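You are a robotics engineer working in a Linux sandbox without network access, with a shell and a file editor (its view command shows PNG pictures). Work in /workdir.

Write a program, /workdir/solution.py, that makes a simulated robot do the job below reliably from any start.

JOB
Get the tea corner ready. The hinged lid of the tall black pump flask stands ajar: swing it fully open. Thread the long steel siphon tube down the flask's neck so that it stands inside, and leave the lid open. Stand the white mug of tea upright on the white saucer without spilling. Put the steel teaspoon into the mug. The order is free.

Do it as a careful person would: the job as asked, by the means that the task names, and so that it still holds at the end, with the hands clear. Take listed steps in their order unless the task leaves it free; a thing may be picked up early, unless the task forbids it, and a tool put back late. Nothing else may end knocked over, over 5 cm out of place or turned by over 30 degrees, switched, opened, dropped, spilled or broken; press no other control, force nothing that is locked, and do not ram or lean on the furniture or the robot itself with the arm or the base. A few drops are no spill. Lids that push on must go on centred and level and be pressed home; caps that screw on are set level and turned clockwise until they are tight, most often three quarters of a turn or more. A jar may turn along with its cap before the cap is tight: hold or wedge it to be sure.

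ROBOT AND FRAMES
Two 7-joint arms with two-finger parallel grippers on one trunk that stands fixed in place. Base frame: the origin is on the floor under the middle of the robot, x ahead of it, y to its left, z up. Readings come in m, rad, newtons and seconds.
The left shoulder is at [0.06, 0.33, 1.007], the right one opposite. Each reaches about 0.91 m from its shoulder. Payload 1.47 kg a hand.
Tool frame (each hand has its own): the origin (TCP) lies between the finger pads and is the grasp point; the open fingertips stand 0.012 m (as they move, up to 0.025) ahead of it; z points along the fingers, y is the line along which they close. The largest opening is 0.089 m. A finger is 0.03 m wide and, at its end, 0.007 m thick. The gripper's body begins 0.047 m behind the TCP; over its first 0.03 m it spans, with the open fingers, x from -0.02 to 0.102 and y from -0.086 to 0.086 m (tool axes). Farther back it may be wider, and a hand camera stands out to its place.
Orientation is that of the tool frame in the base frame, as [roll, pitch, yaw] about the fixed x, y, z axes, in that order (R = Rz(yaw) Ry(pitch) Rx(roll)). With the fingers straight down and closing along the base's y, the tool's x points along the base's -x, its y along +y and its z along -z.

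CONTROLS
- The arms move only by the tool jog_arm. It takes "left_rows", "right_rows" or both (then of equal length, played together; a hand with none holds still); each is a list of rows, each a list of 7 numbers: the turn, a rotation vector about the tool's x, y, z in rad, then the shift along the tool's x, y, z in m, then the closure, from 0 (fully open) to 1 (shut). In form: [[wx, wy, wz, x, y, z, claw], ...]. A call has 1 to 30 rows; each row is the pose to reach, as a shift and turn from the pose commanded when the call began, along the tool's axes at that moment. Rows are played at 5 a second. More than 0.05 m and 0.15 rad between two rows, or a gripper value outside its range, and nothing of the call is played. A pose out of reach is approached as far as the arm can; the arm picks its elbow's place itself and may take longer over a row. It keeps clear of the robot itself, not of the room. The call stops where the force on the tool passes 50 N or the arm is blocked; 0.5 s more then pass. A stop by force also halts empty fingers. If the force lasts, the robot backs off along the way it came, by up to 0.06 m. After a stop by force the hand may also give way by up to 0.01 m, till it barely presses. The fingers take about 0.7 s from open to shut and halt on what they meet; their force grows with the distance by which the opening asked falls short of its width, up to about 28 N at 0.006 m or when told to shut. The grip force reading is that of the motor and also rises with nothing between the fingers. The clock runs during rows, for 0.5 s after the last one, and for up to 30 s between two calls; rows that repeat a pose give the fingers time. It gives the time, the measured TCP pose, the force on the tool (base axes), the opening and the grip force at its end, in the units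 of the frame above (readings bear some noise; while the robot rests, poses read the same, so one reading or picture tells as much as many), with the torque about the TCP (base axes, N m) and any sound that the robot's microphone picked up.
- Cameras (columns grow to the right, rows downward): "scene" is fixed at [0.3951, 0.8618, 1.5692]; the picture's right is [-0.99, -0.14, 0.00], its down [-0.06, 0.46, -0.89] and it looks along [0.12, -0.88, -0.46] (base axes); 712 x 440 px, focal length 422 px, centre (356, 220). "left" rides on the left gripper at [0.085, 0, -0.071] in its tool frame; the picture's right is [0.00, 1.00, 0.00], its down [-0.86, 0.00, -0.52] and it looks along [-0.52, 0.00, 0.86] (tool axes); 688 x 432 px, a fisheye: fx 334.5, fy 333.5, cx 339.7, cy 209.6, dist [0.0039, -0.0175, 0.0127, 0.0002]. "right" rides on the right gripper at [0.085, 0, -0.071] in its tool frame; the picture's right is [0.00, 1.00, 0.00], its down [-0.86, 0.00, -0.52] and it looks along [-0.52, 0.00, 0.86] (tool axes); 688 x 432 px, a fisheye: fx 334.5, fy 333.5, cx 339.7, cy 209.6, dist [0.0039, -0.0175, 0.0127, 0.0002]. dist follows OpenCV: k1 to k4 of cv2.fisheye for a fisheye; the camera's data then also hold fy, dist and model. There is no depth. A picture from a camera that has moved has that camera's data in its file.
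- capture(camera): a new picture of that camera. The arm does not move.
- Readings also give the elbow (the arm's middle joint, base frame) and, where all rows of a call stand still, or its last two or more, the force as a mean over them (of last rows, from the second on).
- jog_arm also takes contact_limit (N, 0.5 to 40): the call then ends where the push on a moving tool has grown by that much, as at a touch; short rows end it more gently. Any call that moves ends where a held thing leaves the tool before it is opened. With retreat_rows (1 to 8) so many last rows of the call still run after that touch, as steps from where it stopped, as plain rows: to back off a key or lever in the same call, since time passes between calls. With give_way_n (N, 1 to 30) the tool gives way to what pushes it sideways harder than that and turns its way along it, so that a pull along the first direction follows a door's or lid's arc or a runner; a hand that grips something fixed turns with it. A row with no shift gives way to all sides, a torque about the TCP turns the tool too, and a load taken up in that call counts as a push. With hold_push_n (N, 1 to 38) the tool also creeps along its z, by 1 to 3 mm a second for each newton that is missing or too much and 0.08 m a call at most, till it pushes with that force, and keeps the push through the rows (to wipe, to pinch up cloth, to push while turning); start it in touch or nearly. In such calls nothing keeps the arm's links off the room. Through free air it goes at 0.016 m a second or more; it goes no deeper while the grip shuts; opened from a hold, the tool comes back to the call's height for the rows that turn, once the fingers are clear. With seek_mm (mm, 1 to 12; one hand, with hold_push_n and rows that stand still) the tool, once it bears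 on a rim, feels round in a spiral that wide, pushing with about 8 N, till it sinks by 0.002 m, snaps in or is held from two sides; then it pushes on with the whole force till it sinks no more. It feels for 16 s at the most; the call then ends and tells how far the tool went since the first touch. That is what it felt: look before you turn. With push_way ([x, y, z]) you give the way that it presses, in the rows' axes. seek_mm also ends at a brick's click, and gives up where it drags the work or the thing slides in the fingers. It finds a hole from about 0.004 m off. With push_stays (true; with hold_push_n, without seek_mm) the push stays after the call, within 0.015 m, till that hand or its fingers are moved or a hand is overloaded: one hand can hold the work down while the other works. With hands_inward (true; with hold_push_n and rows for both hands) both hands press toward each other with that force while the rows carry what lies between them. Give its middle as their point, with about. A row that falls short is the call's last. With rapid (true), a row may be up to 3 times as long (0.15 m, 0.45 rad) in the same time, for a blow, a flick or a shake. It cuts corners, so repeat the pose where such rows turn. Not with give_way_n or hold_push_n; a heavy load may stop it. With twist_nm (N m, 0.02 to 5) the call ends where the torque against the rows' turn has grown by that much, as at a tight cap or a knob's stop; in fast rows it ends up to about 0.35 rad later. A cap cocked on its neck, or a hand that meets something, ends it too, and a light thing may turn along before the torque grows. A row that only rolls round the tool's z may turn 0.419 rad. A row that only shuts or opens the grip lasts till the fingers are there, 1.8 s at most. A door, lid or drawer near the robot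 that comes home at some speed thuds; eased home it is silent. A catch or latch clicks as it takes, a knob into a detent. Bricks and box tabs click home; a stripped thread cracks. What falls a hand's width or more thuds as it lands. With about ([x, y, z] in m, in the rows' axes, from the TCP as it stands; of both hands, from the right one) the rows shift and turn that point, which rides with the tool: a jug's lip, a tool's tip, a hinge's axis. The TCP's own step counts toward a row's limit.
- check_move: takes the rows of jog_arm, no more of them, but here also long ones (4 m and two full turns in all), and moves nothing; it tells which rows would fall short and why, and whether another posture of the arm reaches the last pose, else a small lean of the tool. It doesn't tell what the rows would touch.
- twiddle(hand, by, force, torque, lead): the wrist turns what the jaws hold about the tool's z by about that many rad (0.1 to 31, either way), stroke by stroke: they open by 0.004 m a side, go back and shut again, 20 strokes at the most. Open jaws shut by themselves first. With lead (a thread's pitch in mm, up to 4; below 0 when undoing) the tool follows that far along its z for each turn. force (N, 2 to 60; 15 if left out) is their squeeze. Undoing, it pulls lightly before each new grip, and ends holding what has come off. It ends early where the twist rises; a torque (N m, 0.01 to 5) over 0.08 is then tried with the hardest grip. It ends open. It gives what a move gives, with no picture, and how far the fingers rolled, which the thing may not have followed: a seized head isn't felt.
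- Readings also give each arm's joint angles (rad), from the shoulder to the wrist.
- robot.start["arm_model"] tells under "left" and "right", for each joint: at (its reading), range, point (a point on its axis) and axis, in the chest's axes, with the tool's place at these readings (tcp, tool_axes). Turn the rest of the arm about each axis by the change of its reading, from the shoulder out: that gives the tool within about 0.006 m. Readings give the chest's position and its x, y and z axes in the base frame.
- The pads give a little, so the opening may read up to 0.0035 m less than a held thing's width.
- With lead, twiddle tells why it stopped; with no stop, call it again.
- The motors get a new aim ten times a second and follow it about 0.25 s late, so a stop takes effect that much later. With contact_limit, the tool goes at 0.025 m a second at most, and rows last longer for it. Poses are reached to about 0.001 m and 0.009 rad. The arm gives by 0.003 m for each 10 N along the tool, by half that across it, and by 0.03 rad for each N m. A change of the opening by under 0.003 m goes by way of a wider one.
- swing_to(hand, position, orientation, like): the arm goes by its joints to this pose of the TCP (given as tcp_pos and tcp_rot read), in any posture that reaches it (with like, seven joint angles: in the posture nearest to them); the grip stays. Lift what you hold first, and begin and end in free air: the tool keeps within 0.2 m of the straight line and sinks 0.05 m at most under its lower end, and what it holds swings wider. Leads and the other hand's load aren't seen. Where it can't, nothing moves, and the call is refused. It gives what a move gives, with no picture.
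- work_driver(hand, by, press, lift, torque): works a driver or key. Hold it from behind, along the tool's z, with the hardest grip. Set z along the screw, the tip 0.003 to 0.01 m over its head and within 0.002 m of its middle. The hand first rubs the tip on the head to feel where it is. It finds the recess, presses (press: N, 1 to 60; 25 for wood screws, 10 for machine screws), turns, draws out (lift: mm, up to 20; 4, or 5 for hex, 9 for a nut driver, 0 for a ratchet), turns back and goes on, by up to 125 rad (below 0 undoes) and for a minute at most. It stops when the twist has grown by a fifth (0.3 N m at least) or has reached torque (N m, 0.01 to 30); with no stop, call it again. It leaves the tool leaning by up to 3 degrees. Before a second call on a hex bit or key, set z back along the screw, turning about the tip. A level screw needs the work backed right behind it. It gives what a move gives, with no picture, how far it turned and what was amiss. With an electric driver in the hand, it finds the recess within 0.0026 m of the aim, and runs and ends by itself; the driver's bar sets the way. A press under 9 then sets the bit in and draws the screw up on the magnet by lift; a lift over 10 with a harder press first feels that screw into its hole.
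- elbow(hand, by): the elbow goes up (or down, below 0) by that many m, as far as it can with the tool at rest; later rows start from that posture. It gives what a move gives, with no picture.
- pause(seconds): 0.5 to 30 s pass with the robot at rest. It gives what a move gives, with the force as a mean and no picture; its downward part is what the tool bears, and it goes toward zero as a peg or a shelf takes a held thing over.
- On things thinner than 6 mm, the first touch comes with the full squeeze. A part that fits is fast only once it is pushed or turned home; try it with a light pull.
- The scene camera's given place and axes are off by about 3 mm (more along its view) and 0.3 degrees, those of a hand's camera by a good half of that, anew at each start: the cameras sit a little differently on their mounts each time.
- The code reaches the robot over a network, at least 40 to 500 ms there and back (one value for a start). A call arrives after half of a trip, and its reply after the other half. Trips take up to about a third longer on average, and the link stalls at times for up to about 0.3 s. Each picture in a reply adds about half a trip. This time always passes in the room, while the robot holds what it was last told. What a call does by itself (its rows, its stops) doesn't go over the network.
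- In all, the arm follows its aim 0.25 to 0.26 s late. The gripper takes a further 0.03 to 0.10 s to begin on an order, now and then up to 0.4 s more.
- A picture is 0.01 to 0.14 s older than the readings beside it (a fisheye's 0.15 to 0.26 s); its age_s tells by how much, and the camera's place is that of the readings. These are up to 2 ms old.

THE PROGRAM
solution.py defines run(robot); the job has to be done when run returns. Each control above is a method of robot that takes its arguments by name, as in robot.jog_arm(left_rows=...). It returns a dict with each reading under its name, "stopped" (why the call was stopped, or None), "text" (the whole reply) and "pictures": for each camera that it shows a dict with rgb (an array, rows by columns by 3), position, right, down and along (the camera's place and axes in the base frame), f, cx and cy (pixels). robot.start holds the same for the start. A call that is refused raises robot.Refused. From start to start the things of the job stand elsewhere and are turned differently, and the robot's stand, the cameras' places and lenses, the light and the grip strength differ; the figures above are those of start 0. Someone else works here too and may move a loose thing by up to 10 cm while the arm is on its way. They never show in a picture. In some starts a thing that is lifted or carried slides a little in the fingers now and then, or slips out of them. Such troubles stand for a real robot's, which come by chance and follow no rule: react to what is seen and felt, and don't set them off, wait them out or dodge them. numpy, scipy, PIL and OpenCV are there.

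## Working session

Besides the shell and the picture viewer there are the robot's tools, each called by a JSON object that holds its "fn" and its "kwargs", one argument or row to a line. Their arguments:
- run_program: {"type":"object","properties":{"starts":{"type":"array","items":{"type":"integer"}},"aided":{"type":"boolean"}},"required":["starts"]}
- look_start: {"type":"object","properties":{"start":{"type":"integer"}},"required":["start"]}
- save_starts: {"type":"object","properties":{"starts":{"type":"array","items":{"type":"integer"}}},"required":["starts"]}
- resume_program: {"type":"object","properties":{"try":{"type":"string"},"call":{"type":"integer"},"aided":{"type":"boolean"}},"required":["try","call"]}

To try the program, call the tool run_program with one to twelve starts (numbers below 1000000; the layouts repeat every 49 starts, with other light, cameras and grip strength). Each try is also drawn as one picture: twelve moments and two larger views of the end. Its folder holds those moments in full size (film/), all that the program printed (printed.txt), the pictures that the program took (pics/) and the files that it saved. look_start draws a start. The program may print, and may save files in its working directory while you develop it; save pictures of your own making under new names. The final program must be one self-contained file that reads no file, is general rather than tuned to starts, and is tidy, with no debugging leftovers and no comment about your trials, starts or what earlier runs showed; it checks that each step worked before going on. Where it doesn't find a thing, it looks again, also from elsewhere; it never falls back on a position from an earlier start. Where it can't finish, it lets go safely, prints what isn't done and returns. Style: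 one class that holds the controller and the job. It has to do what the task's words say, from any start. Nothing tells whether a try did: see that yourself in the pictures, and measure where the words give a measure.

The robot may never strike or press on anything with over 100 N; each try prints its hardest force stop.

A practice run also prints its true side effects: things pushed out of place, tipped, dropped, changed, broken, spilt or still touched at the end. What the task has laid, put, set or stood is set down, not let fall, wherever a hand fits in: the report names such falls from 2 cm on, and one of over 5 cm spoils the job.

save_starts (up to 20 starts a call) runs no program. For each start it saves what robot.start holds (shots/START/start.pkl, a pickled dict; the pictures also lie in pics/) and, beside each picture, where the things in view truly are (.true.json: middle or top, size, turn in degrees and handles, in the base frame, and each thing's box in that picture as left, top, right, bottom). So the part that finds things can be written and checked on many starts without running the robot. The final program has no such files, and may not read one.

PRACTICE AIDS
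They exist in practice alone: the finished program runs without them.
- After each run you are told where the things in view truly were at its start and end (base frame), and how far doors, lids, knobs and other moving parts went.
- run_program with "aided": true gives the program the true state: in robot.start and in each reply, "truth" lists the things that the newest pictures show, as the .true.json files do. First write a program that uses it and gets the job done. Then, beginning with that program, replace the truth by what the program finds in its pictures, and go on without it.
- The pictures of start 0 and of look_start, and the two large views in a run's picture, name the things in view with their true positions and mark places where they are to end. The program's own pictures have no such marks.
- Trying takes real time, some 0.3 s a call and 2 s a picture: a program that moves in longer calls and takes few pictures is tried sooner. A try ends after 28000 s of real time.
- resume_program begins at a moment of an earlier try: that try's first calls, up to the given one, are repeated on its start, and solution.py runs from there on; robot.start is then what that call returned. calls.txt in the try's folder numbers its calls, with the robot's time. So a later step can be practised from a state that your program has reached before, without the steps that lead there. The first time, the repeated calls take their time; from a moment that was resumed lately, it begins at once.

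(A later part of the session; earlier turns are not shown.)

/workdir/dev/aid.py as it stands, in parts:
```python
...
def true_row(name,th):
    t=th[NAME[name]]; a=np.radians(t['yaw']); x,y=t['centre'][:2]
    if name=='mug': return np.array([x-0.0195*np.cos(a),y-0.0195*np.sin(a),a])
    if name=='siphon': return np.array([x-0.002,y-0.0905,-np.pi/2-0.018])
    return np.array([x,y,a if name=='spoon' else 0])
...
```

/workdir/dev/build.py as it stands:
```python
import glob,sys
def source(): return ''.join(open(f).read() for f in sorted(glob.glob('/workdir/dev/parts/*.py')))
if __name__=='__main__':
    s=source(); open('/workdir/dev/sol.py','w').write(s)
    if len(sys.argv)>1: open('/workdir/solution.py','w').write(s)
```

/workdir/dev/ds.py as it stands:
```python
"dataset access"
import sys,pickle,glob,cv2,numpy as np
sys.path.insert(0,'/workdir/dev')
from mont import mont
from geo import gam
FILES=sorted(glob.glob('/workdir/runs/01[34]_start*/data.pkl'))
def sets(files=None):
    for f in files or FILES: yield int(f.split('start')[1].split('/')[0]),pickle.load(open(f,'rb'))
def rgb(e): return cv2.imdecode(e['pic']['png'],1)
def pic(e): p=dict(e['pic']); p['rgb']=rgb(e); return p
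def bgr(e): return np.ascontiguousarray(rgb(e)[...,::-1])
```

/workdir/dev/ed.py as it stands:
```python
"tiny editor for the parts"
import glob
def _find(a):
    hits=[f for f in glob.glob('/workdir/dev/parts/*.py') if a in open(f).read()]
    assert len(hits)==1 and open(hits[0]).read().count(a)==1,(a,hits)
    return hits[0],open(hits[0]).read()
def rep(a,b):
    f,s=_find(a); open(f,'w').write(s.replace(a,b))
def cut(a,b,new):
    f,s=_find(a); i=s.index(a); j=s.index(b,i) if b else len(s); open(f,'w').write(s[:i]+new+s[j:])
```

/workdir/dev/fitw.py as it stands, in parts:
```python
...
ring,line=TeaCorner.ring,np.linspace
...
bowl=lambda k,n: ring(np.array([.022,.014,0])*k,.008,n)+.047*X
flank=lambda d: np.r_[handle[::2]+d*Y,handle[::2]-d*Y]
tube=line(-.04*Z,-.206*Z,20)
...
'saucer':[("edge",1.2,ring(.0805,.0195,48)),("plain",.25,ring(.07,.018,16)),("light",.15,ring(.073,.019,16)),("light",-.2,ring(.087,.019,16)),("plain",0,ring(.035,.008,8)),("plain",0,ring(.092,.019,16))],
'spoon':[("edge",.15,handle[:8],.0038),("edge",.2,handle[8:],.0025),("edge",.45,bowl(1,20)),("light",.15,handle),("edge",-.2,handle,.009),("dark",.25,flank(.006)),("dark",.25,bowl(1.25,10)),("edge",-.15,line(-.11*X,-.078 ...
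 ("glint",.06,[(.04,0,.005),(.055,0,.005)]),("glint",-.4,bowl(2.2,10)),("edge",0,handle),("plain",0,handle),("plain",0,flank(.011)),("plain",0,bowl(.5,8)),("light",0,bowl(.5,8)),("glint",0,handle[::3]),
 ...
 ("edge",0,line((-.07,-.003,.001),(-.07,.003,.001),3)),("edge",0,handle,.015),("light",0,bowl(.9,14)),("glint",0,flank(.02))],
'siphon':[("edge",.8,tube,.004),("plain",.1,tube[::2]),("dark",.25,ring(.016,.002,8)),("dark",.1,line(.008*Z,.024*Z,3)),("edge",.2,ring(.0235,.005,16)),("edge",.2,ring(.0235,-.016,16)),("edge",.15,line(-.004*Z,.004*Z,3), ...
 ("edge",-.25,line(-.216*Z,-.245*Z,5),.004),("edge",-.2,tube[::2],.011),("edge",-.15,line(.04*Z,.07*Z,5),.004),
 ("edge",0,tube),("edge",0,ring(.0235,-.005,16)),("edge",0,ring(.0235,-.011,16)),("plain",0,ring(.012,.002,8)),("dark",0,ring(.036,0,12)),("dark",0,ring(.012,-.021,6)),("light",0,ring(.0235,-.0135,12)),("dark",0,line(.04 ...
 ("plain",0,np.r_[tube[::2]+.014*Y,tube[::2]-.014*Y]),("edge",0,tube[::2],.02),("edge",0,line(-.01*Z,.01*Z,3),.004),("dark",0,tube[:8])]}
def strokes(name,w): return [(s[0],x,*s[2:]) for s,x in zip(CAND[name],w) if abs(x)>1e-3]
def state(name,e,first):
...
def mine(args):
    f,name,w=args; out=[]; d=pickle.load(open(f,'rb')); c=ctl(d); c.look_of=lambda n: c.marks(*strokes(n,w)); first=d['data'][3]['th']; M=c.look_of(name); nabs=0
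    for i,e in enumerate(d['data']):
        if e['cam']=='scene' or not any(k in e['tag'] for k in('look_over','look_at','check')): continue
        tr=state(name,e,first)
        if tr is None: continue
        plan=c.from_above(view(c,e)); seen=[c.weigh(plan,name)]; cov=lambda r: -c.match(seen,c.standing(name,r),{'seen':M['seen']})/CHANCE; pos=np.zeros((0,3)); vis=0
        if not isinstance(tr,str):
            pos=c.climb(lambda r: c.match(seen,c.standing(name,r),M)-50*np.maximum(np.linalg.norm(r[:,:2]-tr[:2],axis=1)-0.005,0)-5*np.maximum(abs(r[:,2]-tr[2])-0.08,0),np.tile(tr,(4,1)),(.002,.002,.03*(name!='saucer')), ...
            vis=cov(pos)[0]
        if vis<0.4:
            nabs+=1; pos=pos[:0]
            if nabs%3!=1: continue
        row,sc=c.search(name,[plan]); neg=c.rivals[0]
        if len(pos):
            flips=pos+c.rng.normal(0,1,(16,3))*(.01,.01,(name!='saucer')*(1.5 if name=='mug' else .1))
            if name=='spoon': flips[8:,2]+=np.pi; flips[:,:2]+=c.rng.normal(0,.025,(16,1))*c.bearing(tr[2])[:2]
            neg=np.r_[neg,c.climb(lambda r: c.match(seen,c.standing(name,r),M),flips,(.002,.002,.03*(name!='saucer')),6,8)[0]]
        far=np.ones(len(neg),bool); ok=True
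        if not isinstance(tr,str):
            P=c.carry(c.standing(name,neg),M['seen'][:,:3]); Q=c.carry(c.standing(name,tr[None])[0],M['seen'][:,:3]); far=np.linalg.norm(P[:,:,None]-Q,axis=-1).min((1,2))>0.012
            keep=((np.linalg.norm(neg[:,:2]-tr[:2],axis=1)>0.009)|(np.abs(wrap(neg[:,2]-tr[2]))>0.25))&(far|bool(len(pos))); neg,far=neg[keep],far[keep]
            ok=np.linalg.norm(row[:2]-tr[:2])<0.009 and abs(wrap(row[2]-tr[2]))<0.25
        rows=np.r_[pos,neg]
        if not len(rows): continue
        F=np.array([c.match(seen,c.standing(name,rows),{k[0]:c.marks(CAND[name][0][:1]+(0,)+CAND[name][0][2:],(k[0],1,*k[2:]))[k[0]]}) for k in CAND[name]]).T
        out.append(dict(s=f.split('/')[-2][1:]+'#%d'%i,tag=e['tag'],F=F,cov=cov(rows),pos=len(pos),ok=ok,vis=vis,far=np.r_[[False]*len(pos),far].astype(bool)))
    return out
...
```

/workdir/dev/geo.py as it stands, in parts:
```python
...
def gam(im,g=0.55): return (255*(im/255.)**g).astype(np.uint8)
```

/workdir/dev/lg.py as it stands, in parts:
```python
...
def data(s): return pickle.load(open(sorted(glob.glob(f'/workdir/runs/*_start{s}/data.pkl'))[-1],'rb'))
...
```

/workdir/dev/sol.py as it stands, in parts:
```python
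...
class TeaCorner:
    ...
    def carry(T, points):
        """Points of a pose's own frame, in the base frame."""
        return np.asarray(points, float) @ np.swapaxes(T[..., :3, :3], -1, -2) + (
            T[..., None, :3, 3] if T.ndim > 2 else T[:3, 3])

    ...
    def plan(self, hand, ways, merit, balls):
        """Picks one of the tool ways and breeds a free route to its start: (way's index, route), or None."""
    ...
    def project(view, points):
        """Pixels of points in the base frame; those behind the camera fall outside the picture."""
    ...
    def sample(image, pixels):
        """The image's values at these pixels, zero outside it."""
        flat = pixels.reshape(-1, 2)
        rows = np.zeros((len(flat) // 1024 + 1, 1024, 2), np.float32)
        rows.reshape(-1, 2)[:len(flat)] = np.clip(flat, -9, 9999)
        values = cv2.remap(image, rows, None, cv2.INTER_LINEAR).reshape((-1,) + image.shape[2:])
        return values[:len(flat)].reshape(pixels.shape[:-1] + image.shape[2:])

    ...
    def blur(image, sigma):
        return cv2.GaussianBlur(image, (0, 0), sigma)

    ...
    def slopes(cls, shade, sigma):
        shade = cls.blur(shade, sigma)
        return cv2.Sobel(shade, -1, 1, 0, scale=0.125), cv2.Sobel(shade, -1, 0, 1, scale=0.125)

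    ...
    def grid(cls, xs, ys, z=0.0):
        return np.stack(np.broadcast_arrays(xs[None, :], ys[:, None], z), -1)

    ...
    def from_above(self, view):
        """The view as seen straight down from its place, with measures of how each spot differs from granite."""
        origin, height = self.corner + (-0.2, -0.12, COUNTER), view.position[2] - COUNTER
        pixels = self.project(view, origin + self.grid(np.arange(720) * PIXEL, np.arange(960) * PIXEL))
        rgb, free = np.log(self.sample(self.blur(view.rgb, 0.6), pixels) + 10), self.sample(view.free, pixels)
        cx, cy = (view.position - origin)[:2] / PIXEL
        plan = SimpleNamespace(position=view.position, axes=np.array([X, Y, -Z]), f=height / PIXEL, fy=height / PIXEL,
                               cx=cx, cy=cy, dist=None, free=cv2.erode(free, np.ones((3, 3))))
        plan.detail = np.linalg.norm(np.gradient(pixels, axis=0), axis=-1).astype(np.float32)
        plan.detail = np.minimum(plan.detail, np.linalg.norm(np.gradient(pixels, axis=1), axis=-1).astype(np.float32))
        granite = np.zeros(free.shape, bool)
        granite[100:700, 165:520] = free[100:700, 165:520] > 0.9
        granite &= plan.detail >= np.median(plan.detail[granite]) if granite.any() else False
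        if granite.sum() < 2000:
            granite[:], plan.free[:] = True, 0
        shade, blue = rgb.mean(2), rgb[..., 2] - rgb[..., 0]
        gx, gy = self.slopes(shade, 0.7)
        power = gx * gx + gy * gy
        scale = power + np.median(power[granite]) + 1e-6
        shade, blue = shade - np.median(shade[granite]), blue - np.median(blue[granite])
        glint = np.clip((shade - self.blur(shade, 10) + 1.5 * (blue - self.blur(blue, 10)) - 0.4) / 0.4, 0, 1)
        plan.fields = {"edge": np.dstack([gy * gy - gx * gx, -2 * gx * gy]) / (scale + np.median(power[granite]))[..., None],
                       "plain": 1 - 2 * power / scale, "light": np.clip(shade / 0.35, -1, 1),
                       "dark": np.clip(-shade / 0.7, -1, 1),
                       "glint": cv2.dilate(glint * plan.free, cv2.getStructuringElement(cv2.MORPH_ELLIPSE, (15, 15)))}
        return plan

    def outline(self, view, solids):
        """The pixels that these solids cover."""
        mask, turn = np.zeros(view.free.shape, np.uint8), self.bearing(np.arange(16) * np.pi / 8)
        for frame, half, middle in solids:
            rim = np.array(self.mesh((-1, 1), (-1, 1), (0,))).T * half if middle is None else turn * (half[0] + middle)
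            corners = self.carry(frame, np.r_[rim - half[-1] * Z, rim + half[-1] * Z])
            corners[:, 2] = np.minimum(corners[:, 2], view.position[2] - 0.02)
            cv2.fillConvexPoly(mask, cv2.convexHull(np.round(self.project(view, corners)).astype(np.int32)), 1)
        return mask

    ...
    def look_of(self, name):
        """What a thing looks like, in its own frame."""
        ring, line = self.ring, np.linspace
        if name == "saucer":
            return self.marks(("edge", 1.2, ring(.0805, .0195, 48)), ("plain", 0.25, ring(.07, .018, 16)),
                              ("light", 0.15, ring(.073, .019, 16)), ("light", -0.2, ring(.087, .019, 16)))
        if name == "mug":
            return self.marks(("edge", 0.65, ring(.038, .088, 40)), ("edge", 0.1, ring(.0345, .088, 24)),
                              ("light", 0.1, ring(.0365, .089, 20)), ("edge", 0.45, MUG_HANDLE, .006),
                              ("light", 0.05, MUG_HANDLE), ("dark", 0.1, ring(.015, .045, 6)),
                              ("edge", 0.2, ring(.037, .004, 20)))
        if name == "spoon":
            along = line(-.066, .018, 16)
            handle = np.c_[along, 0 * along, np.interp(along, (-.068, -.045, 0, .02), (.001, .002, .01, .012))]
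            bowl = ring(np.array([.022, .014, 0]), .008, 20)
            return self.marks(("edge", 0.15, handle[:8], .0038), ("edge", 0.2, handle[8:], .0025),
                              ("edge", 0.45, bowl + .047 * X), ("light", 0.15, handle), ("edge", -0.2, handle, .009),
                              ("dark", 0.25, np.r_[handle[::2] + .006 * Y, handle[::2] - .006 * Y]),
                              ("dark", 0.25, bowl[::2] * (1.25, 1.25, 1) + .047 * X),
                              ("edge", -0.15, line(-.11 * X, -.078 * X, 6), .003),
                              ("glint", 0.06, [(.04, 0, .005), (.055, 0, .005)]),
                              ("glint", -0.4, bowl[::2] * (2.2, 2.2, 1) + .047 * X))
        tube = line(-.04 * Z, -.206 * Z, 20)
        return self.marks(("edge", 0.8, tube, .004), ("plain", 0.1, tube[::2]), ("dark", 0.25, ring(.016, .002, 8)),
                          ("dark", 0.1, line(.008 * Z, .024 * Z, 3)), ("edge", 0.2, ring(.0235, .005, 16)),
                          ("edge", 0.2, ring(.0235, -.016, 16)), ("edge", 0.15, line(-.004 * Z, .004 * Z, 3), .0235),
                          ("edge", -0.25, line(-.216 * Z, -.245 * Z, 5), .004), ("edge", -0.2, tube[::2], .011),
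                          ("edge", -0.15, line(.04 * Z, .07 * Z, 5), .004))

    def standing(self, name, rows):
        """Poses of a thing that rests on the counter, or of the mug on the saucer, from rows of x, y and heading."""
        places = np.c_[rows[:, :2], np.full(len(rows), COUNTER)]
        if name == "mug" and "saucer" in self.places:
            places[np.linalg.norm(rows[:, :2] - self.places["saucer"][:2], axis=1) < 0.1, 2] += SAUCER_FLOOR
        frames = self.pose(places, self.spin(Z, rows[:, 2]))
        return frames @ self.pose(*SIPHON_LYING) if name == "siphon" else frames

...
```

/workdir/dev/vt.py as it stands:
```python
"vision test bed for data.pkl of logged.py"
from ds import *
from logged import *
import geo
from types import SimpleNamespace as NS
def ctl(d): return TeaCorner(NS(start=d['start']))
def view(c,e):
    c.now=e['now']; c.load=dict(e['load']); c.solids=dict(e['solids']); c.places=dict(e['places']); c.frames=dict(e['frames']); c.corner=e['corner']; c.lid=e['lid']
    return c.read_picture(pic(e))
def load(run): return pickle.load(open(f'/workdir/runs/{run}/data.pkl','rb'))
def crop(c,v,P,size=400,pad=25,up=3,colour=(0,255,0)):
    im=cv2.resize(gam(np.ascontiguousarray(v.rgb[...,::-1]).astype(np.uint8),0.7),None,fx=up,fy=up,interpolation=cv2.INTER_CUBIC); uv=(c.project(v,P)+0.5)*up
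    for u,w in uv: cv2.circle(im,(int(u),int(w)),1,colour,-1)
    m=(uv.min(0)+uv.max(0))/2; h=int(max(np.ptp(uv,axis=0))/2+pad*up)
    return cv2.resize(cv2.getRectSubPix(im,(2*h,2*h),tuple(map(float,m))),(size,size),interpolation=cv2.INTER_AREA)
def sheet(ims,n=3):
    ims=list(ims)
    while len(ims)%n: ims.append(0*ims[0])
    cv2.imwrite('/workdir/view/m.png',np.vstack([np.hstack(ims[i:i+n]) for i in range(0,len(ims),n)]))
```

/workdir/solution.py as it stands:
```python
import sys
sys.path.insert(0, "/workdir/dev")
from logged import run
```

```bash
cd /workdir && cat /tmp/bash_jobs.1000/e675a708bff8/stdout /tmp/bash_jobs.1000/e675a708bff8/stderr
```

```text
pos 236 wrong ['15_start131#13', '15_start131#14', '15_start7#0', '15_start7#11', '15_start7#12', '15_start7#21', '15_start7#45', '15_start7#46'] like [0.04 0.27 0.53 0.65] gap [-0.2   0.01  0.11] neg [0.41 0.55 0.66 0.78]
loss 0.786 [0.82, 0.3, 0.29, -0.0, -0.06, 0.34, 0.07, 0.03, 0.06, -0.16, -0.23, -0.15, -0.27, -0.03, 0.02, 0.07, -0.12, -0.08, -0.25, 0.0, 0.13, -0.33, -0.31, 0.04, 0.23, -0.0, 0.26, -0.49]
pos 236 wrong ['15_start131#13', '15_start7#98', '15_start7#101', '15_start7#121', '16_start146#26', '16_start146#33', '16_start205#0', '16_start205#1'] like [0.28 0.46 0.83 0.98] gap [-0.07  0.12  0.29] neg [0.16 0.42 0.74 1.05]
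pos 249 wrong ['15_start131#0', '15_start131#1', '15_start131#13', '15_start131#14', '15_start7#0', '15_start7#21', '15_start7#32', '15_start7#36'] like [0.   0.45 0.87 1.1 ] gap [-0.48 -0.15  0.04] neg [0.95 1.17 1.32 1.72]
loss 1.421 [0.37, 0.32, 0.28, 0.17, -0.2, 0.24, 0.15, -0.15, 0.1, -0.47, -0.15, -0.08, -0.13, -0.03, 0.04, 0.05, -0.04, -0.03, -0.15, 0.02, -0.0, 0.02, -0.04, 0.08, 0.07, -0.04, 0.05, -0.28]
pos 249 wrong ['15_start131#13', '15_start7#46', '15_start7#75', '15_start7#82', '15_start7#88', '15_start7#89', '16_start146#33', '16_start2#38'] like [0.08 0.37 0.67 0.83] gap [-0.09  0.08  0.17] neg [0.34 0.51 0.7  0.98]

real	24m22.614s
user	45m2.459s
sys	0m29.487s
```

```bash
cd /workdir && cat > /tmp/a.py <<'E'
from vt import *
import glob
ims=[]
for f in sorted(glob.glob('/workdir/runs/01[68]*/data.pkl'))[::2]:
    d=pickle.load(open(f,'rb')); c=ctl(d)
    idx=[i for i,e in enumerate(d['data']) if 'check' in e['tag'] and 'spoon' in e['tag']][0]
    e=[e for e in d['data'][:idx] if 'look_at' in e['tag']][-1]; v=view(c,e); F=c.standing('spoon',true_row('spoon',e['th'])[None])[0]
    P=c.carry(F,c.grid(np.arange(-.11,.11,.00125),np.arange(-.045,.045,.00125),.007))
    rgb=np.log(c.sample(c.blur(v.rgb,.6),c.project(v,P))+10); sh=rgb.mean(2); row=[gam(np.clip(np.exp(rgb)-10,0,255)[...,::-1].astype(np.uint8),.7)]
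    A=np.c_[np.ones(sh.size),sh.ravel(),(rgb[...,2]-rgb[...,0]).ravel()]
    for ch,k in ((rgb[...,2]-rgb[...,0],2),(rgb[...,1]-(rgb[...,0]+rgb[...,2])/2,3)):
        r=ch-(A[:,:k]@np.linalg.lstsq(A[:,:k],ch.ravel(),rcond=None)[0]).reshape(sh.shape); r=c.blur(r,.8); r/=1.48*np.median(abs(r))
        row.append(np.repeat(np.clip(128+25*r,0,255).astype(np.uint8)[...,None],3,2))
    g=v.shade; hf=c.blur((c.blur(g,.5)-c.blur(g,1.0))**2,1.)/(c.blur((c.blur(g,1.5)-c.blur(g,3))**2,4)+1e-4); r=np.log(c.sample(hf,c.project(v,P))+1e-3); r-=np.median(r)
    row.append(np.repeat(np.clip(128+45*r,0,255).astype(np.uint8)[...,None],3,2))
    ims+=[cv2.resize(x,None,fx=1.7,fy=1.7) for x in row]
sheet(ims,4)
E
dev/py /tmp/a.py
```

```text
(no output)
```

View /workdir/view/m.png

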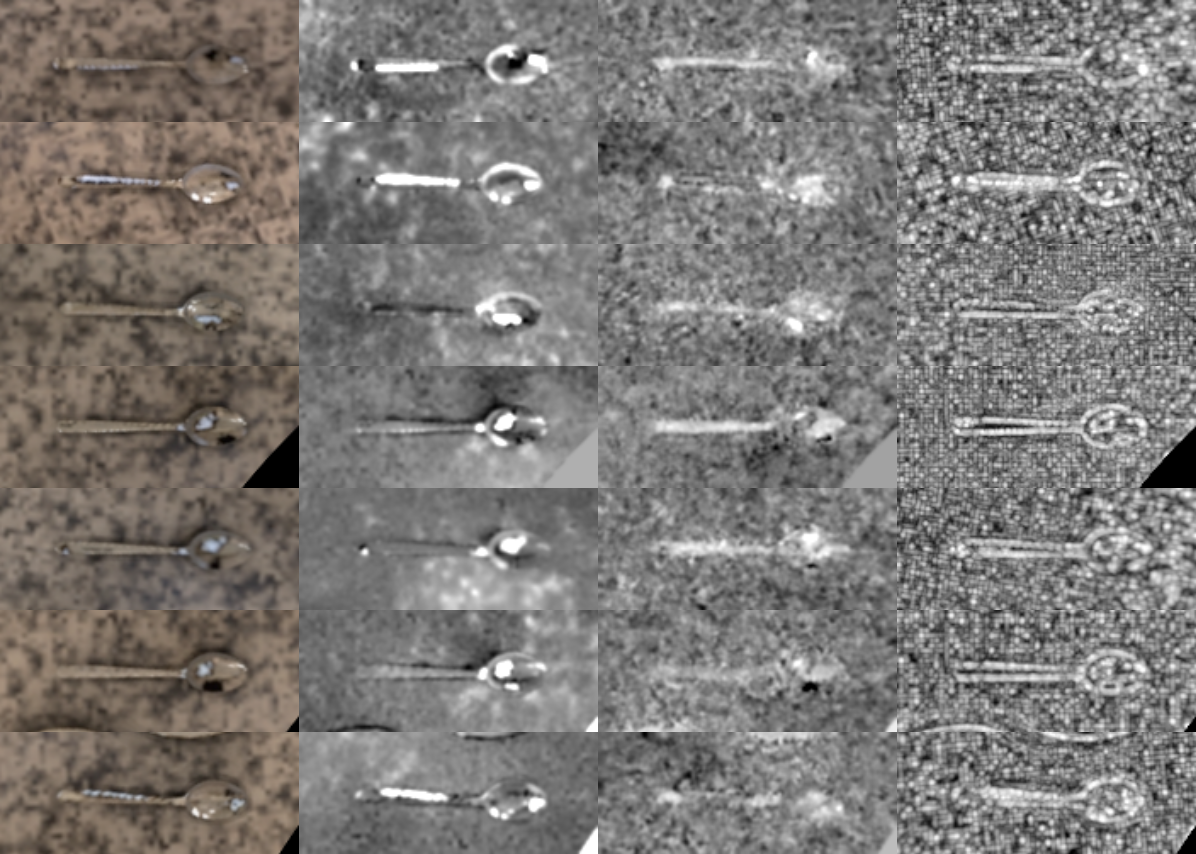

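```bash
cd /workdir && cat > /tmp/e.py <<'E'
from ed import *
cut('''        shade, blue = rgb.mean(2), rgb[..., 2] - rgb[..., 0]''','''    def outline(''','''        shade = rgb.mean(2)
        gx, gy = self.slopes(shade, 0.7)
        power = gx * gx + gy * gy
        usual = np.median(power[granite]) + 1e-6
        shade, (blue, green) = shade - np.median(shade[granite]), self.off_colour(rgb, granite, plan.free)
        plan.fields = {"edge": np.dstack([gy * gy - gx * gx, -2 * gx * gy]) / (power + 2 * usual)[..., None],
                       "plain": 1 - 2 * power / (power + usual), "light": np.clip(shade / 0.35, -1, 1),
                       "dark": np.clip(-shade / 0.7, -1, 1), "green": np.clip(green / 3, -1, 1),
                       "odd": 0.8 - 8 / (8 + blue * blue + green * green)}
        return plan

    def off_colour(self, rgb, granite, free):
        """How much bluer and greener than granite of the same shade each spot is, in units of the usual scatter."""
        parts = rgb @ np.float32([(1 / 3, -1, -0.5), (1 / 3, 0, 1), (1 / 3, 1, -0.5)]) * free[..., None]
        parts = (self.blur(parts, 0.8) - self.blur(parts, 12) / (self.blur(free, 12)[..., None] + 1e-3)) * free[..., None]
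        shade, tints = parts[..., :1], parts[..., 1:]
        flecks = np.abs(shade[granite, 0]) >= np.median(np.abs(shade[granite]))
        tints = tints - shade * np.median(tints[granite][flecks] / (shade[granite][flecks] + 1e-9), 0)
        return np.moveaxis(tints / (1.5 * np.median(np.abs(tints[granite]), 0) + 1e-4), -1, 0)

''')
rep('''                              ("edge", -0.15, line(-.11 * X, -.078 * X, 6), .003),
                              ("glint", 0.06, [(.04, 0, .005), (.055, 0, .005)]),
                              ("glint", -0.4, bowl[::2] * (2.2, 2.2, 1) + .047 * X))''','''                              ("edge", -0.15, line(-.11 * X, -.078 * X, 6), .003))''')
E
dev/py /tmp/e.py; python3 dev/build.py; rm dev/w_spoon.npy
python3 - <<'E'
s=open('/workdir/dev/fitw.py').read()
a=s.index("'spoon':["); b=s.index("'siphon':[")
s=s[:a]+"""'spoon':[("edge",.25,handle[:8],.0038),("edge",.25,handle[8:],.0025),("edge",.3,bowl(1,20)),("light",0,handle),("edge",-.15,handle,.009),("dark",0,flank(.006)),("dark",0,bowl(1.25,10)),("edge",-.1,line(-.11*X,-.078*X,6),.003),
 ("odd",.2,handle),("odd",.2,bowl(.85,14)),("odd",0,bowl(.4,6)),("odd",-.2,flank(.011)),("odd",-.2,bowl(1.6,12)),("odd",0,line(-.1*X,-.078*X,4)),("odd",0,bowl(2.3,12)),("odd",0,flank(.02)),
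 ("green",.15,handle),("green",0,bowl(.5,8)),("green",0,flank(.011)),("green",0,bowl(1.6,12)),("edge",0,handle),("plain",0,flank(.011)),("plain",0,bowl(1,20)),("plain",0,flank(.0035)),("plain",0,bowl(1.6,12)),("edge",0,bowl(1.5,14)),("edge",0,line((.075,0,0),(.11,0,0),6),.003)],
"""+s[b:]
s=s.replace('''("dark",0,tube[:8])]}''','''("dark",0,tube[:8]),
 ("odd",0,tube),("odd",0,np.r_[tube[::2]+.014*Y,tube[::2]-.014*Y]),("green",0,tube),("odd",0,ring(.016,.002,8)),("odd",0,line(-.216*Z,-.245*Z,5)),("odd",0,ring(.04,0,12))]}''')
s=s.replace("if abs(x)>1e-3]","if abs(x)>0.025]")
s=s.replace("            vis=cov(pos)[0]\n","            vis=cov(pos)[0]*(np.linalg.norm(plan.position-np.r_[tr[:2],.9])<0.5)\n")
s=s.replace("        plan=c.from_above(view(c,e));","        if np.random.default_rng(i+len(d['data'])+int(1000*abs(w).sum())).random()>50/len(d['data']): continue\n        plan=c.from_above(view(c,e));")
open('/workdir/dev/fitw.py','w').write(s)
E
(time PYTHONPATH=dev OMP_NUM_THREADS=1 OPENBLAS_NUM_THREADS=1 python3 dev/fitw.py spoon 3 0.04) > /tmp/fit_spoon.txt 2>&1; cat /tmp/fit_spoon.txt
```

```text
Traceback (most recent call last):
  File "/workdir/dev/fitw.py", line 2, in <module>
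    from vt import *
  File "/workdir/dev/vt.py", line 2, in <module>
    from ds import *
  File "/workdir/dev/ds.py", line 2, in <module>
    import sys,pickle,glob,cv2,numpy as np
ModuleNotFoundError: No module named 'cv2'

real	0m0.093s
user	0m0.076s
sys	0m0.017s
```

```bash
cd /workdir; ls; ls dev dev/parts; wc -l dev/parts/*; ps aux | grep -E "python|fitw" | head
```

```text
dev
pics
runs
shots
solution.py
start0
view
dev:
__pycache__
aid.py
build.py
calls.py
collect.py
ctl.py
ds.py
ed.py
fake.py
fitf.py
fitw.py
geo.py
kin.py
lg
lg.py
logged.py
mont.py
old
oracle.py
ov.py
parts
py
show.py
sol.py
stub.py
summ.py
vt.py

dev/parts:
0_head.py
1_core.py
2a_sight.py
2b_things.py
2c_flask.py
2d_track.py
3a_take.py
3b_job.py
  113 dev/parts/0_head.py
  453 dev/parts/1_core.py
  127 dev/parts/2a_sight.py
  162 dev/parts/2b_things.py
   52 dev/parts/2c_flask.py
   98 dev/parts/2d_track.py
   58 dev/parts/3a_take.py
  471 dev/parts/3b_job.py
 1534 total
agent     6037  0.0  0.0   4320  2680 ?        S    22:14   0:00 grep -E python|fitw
```

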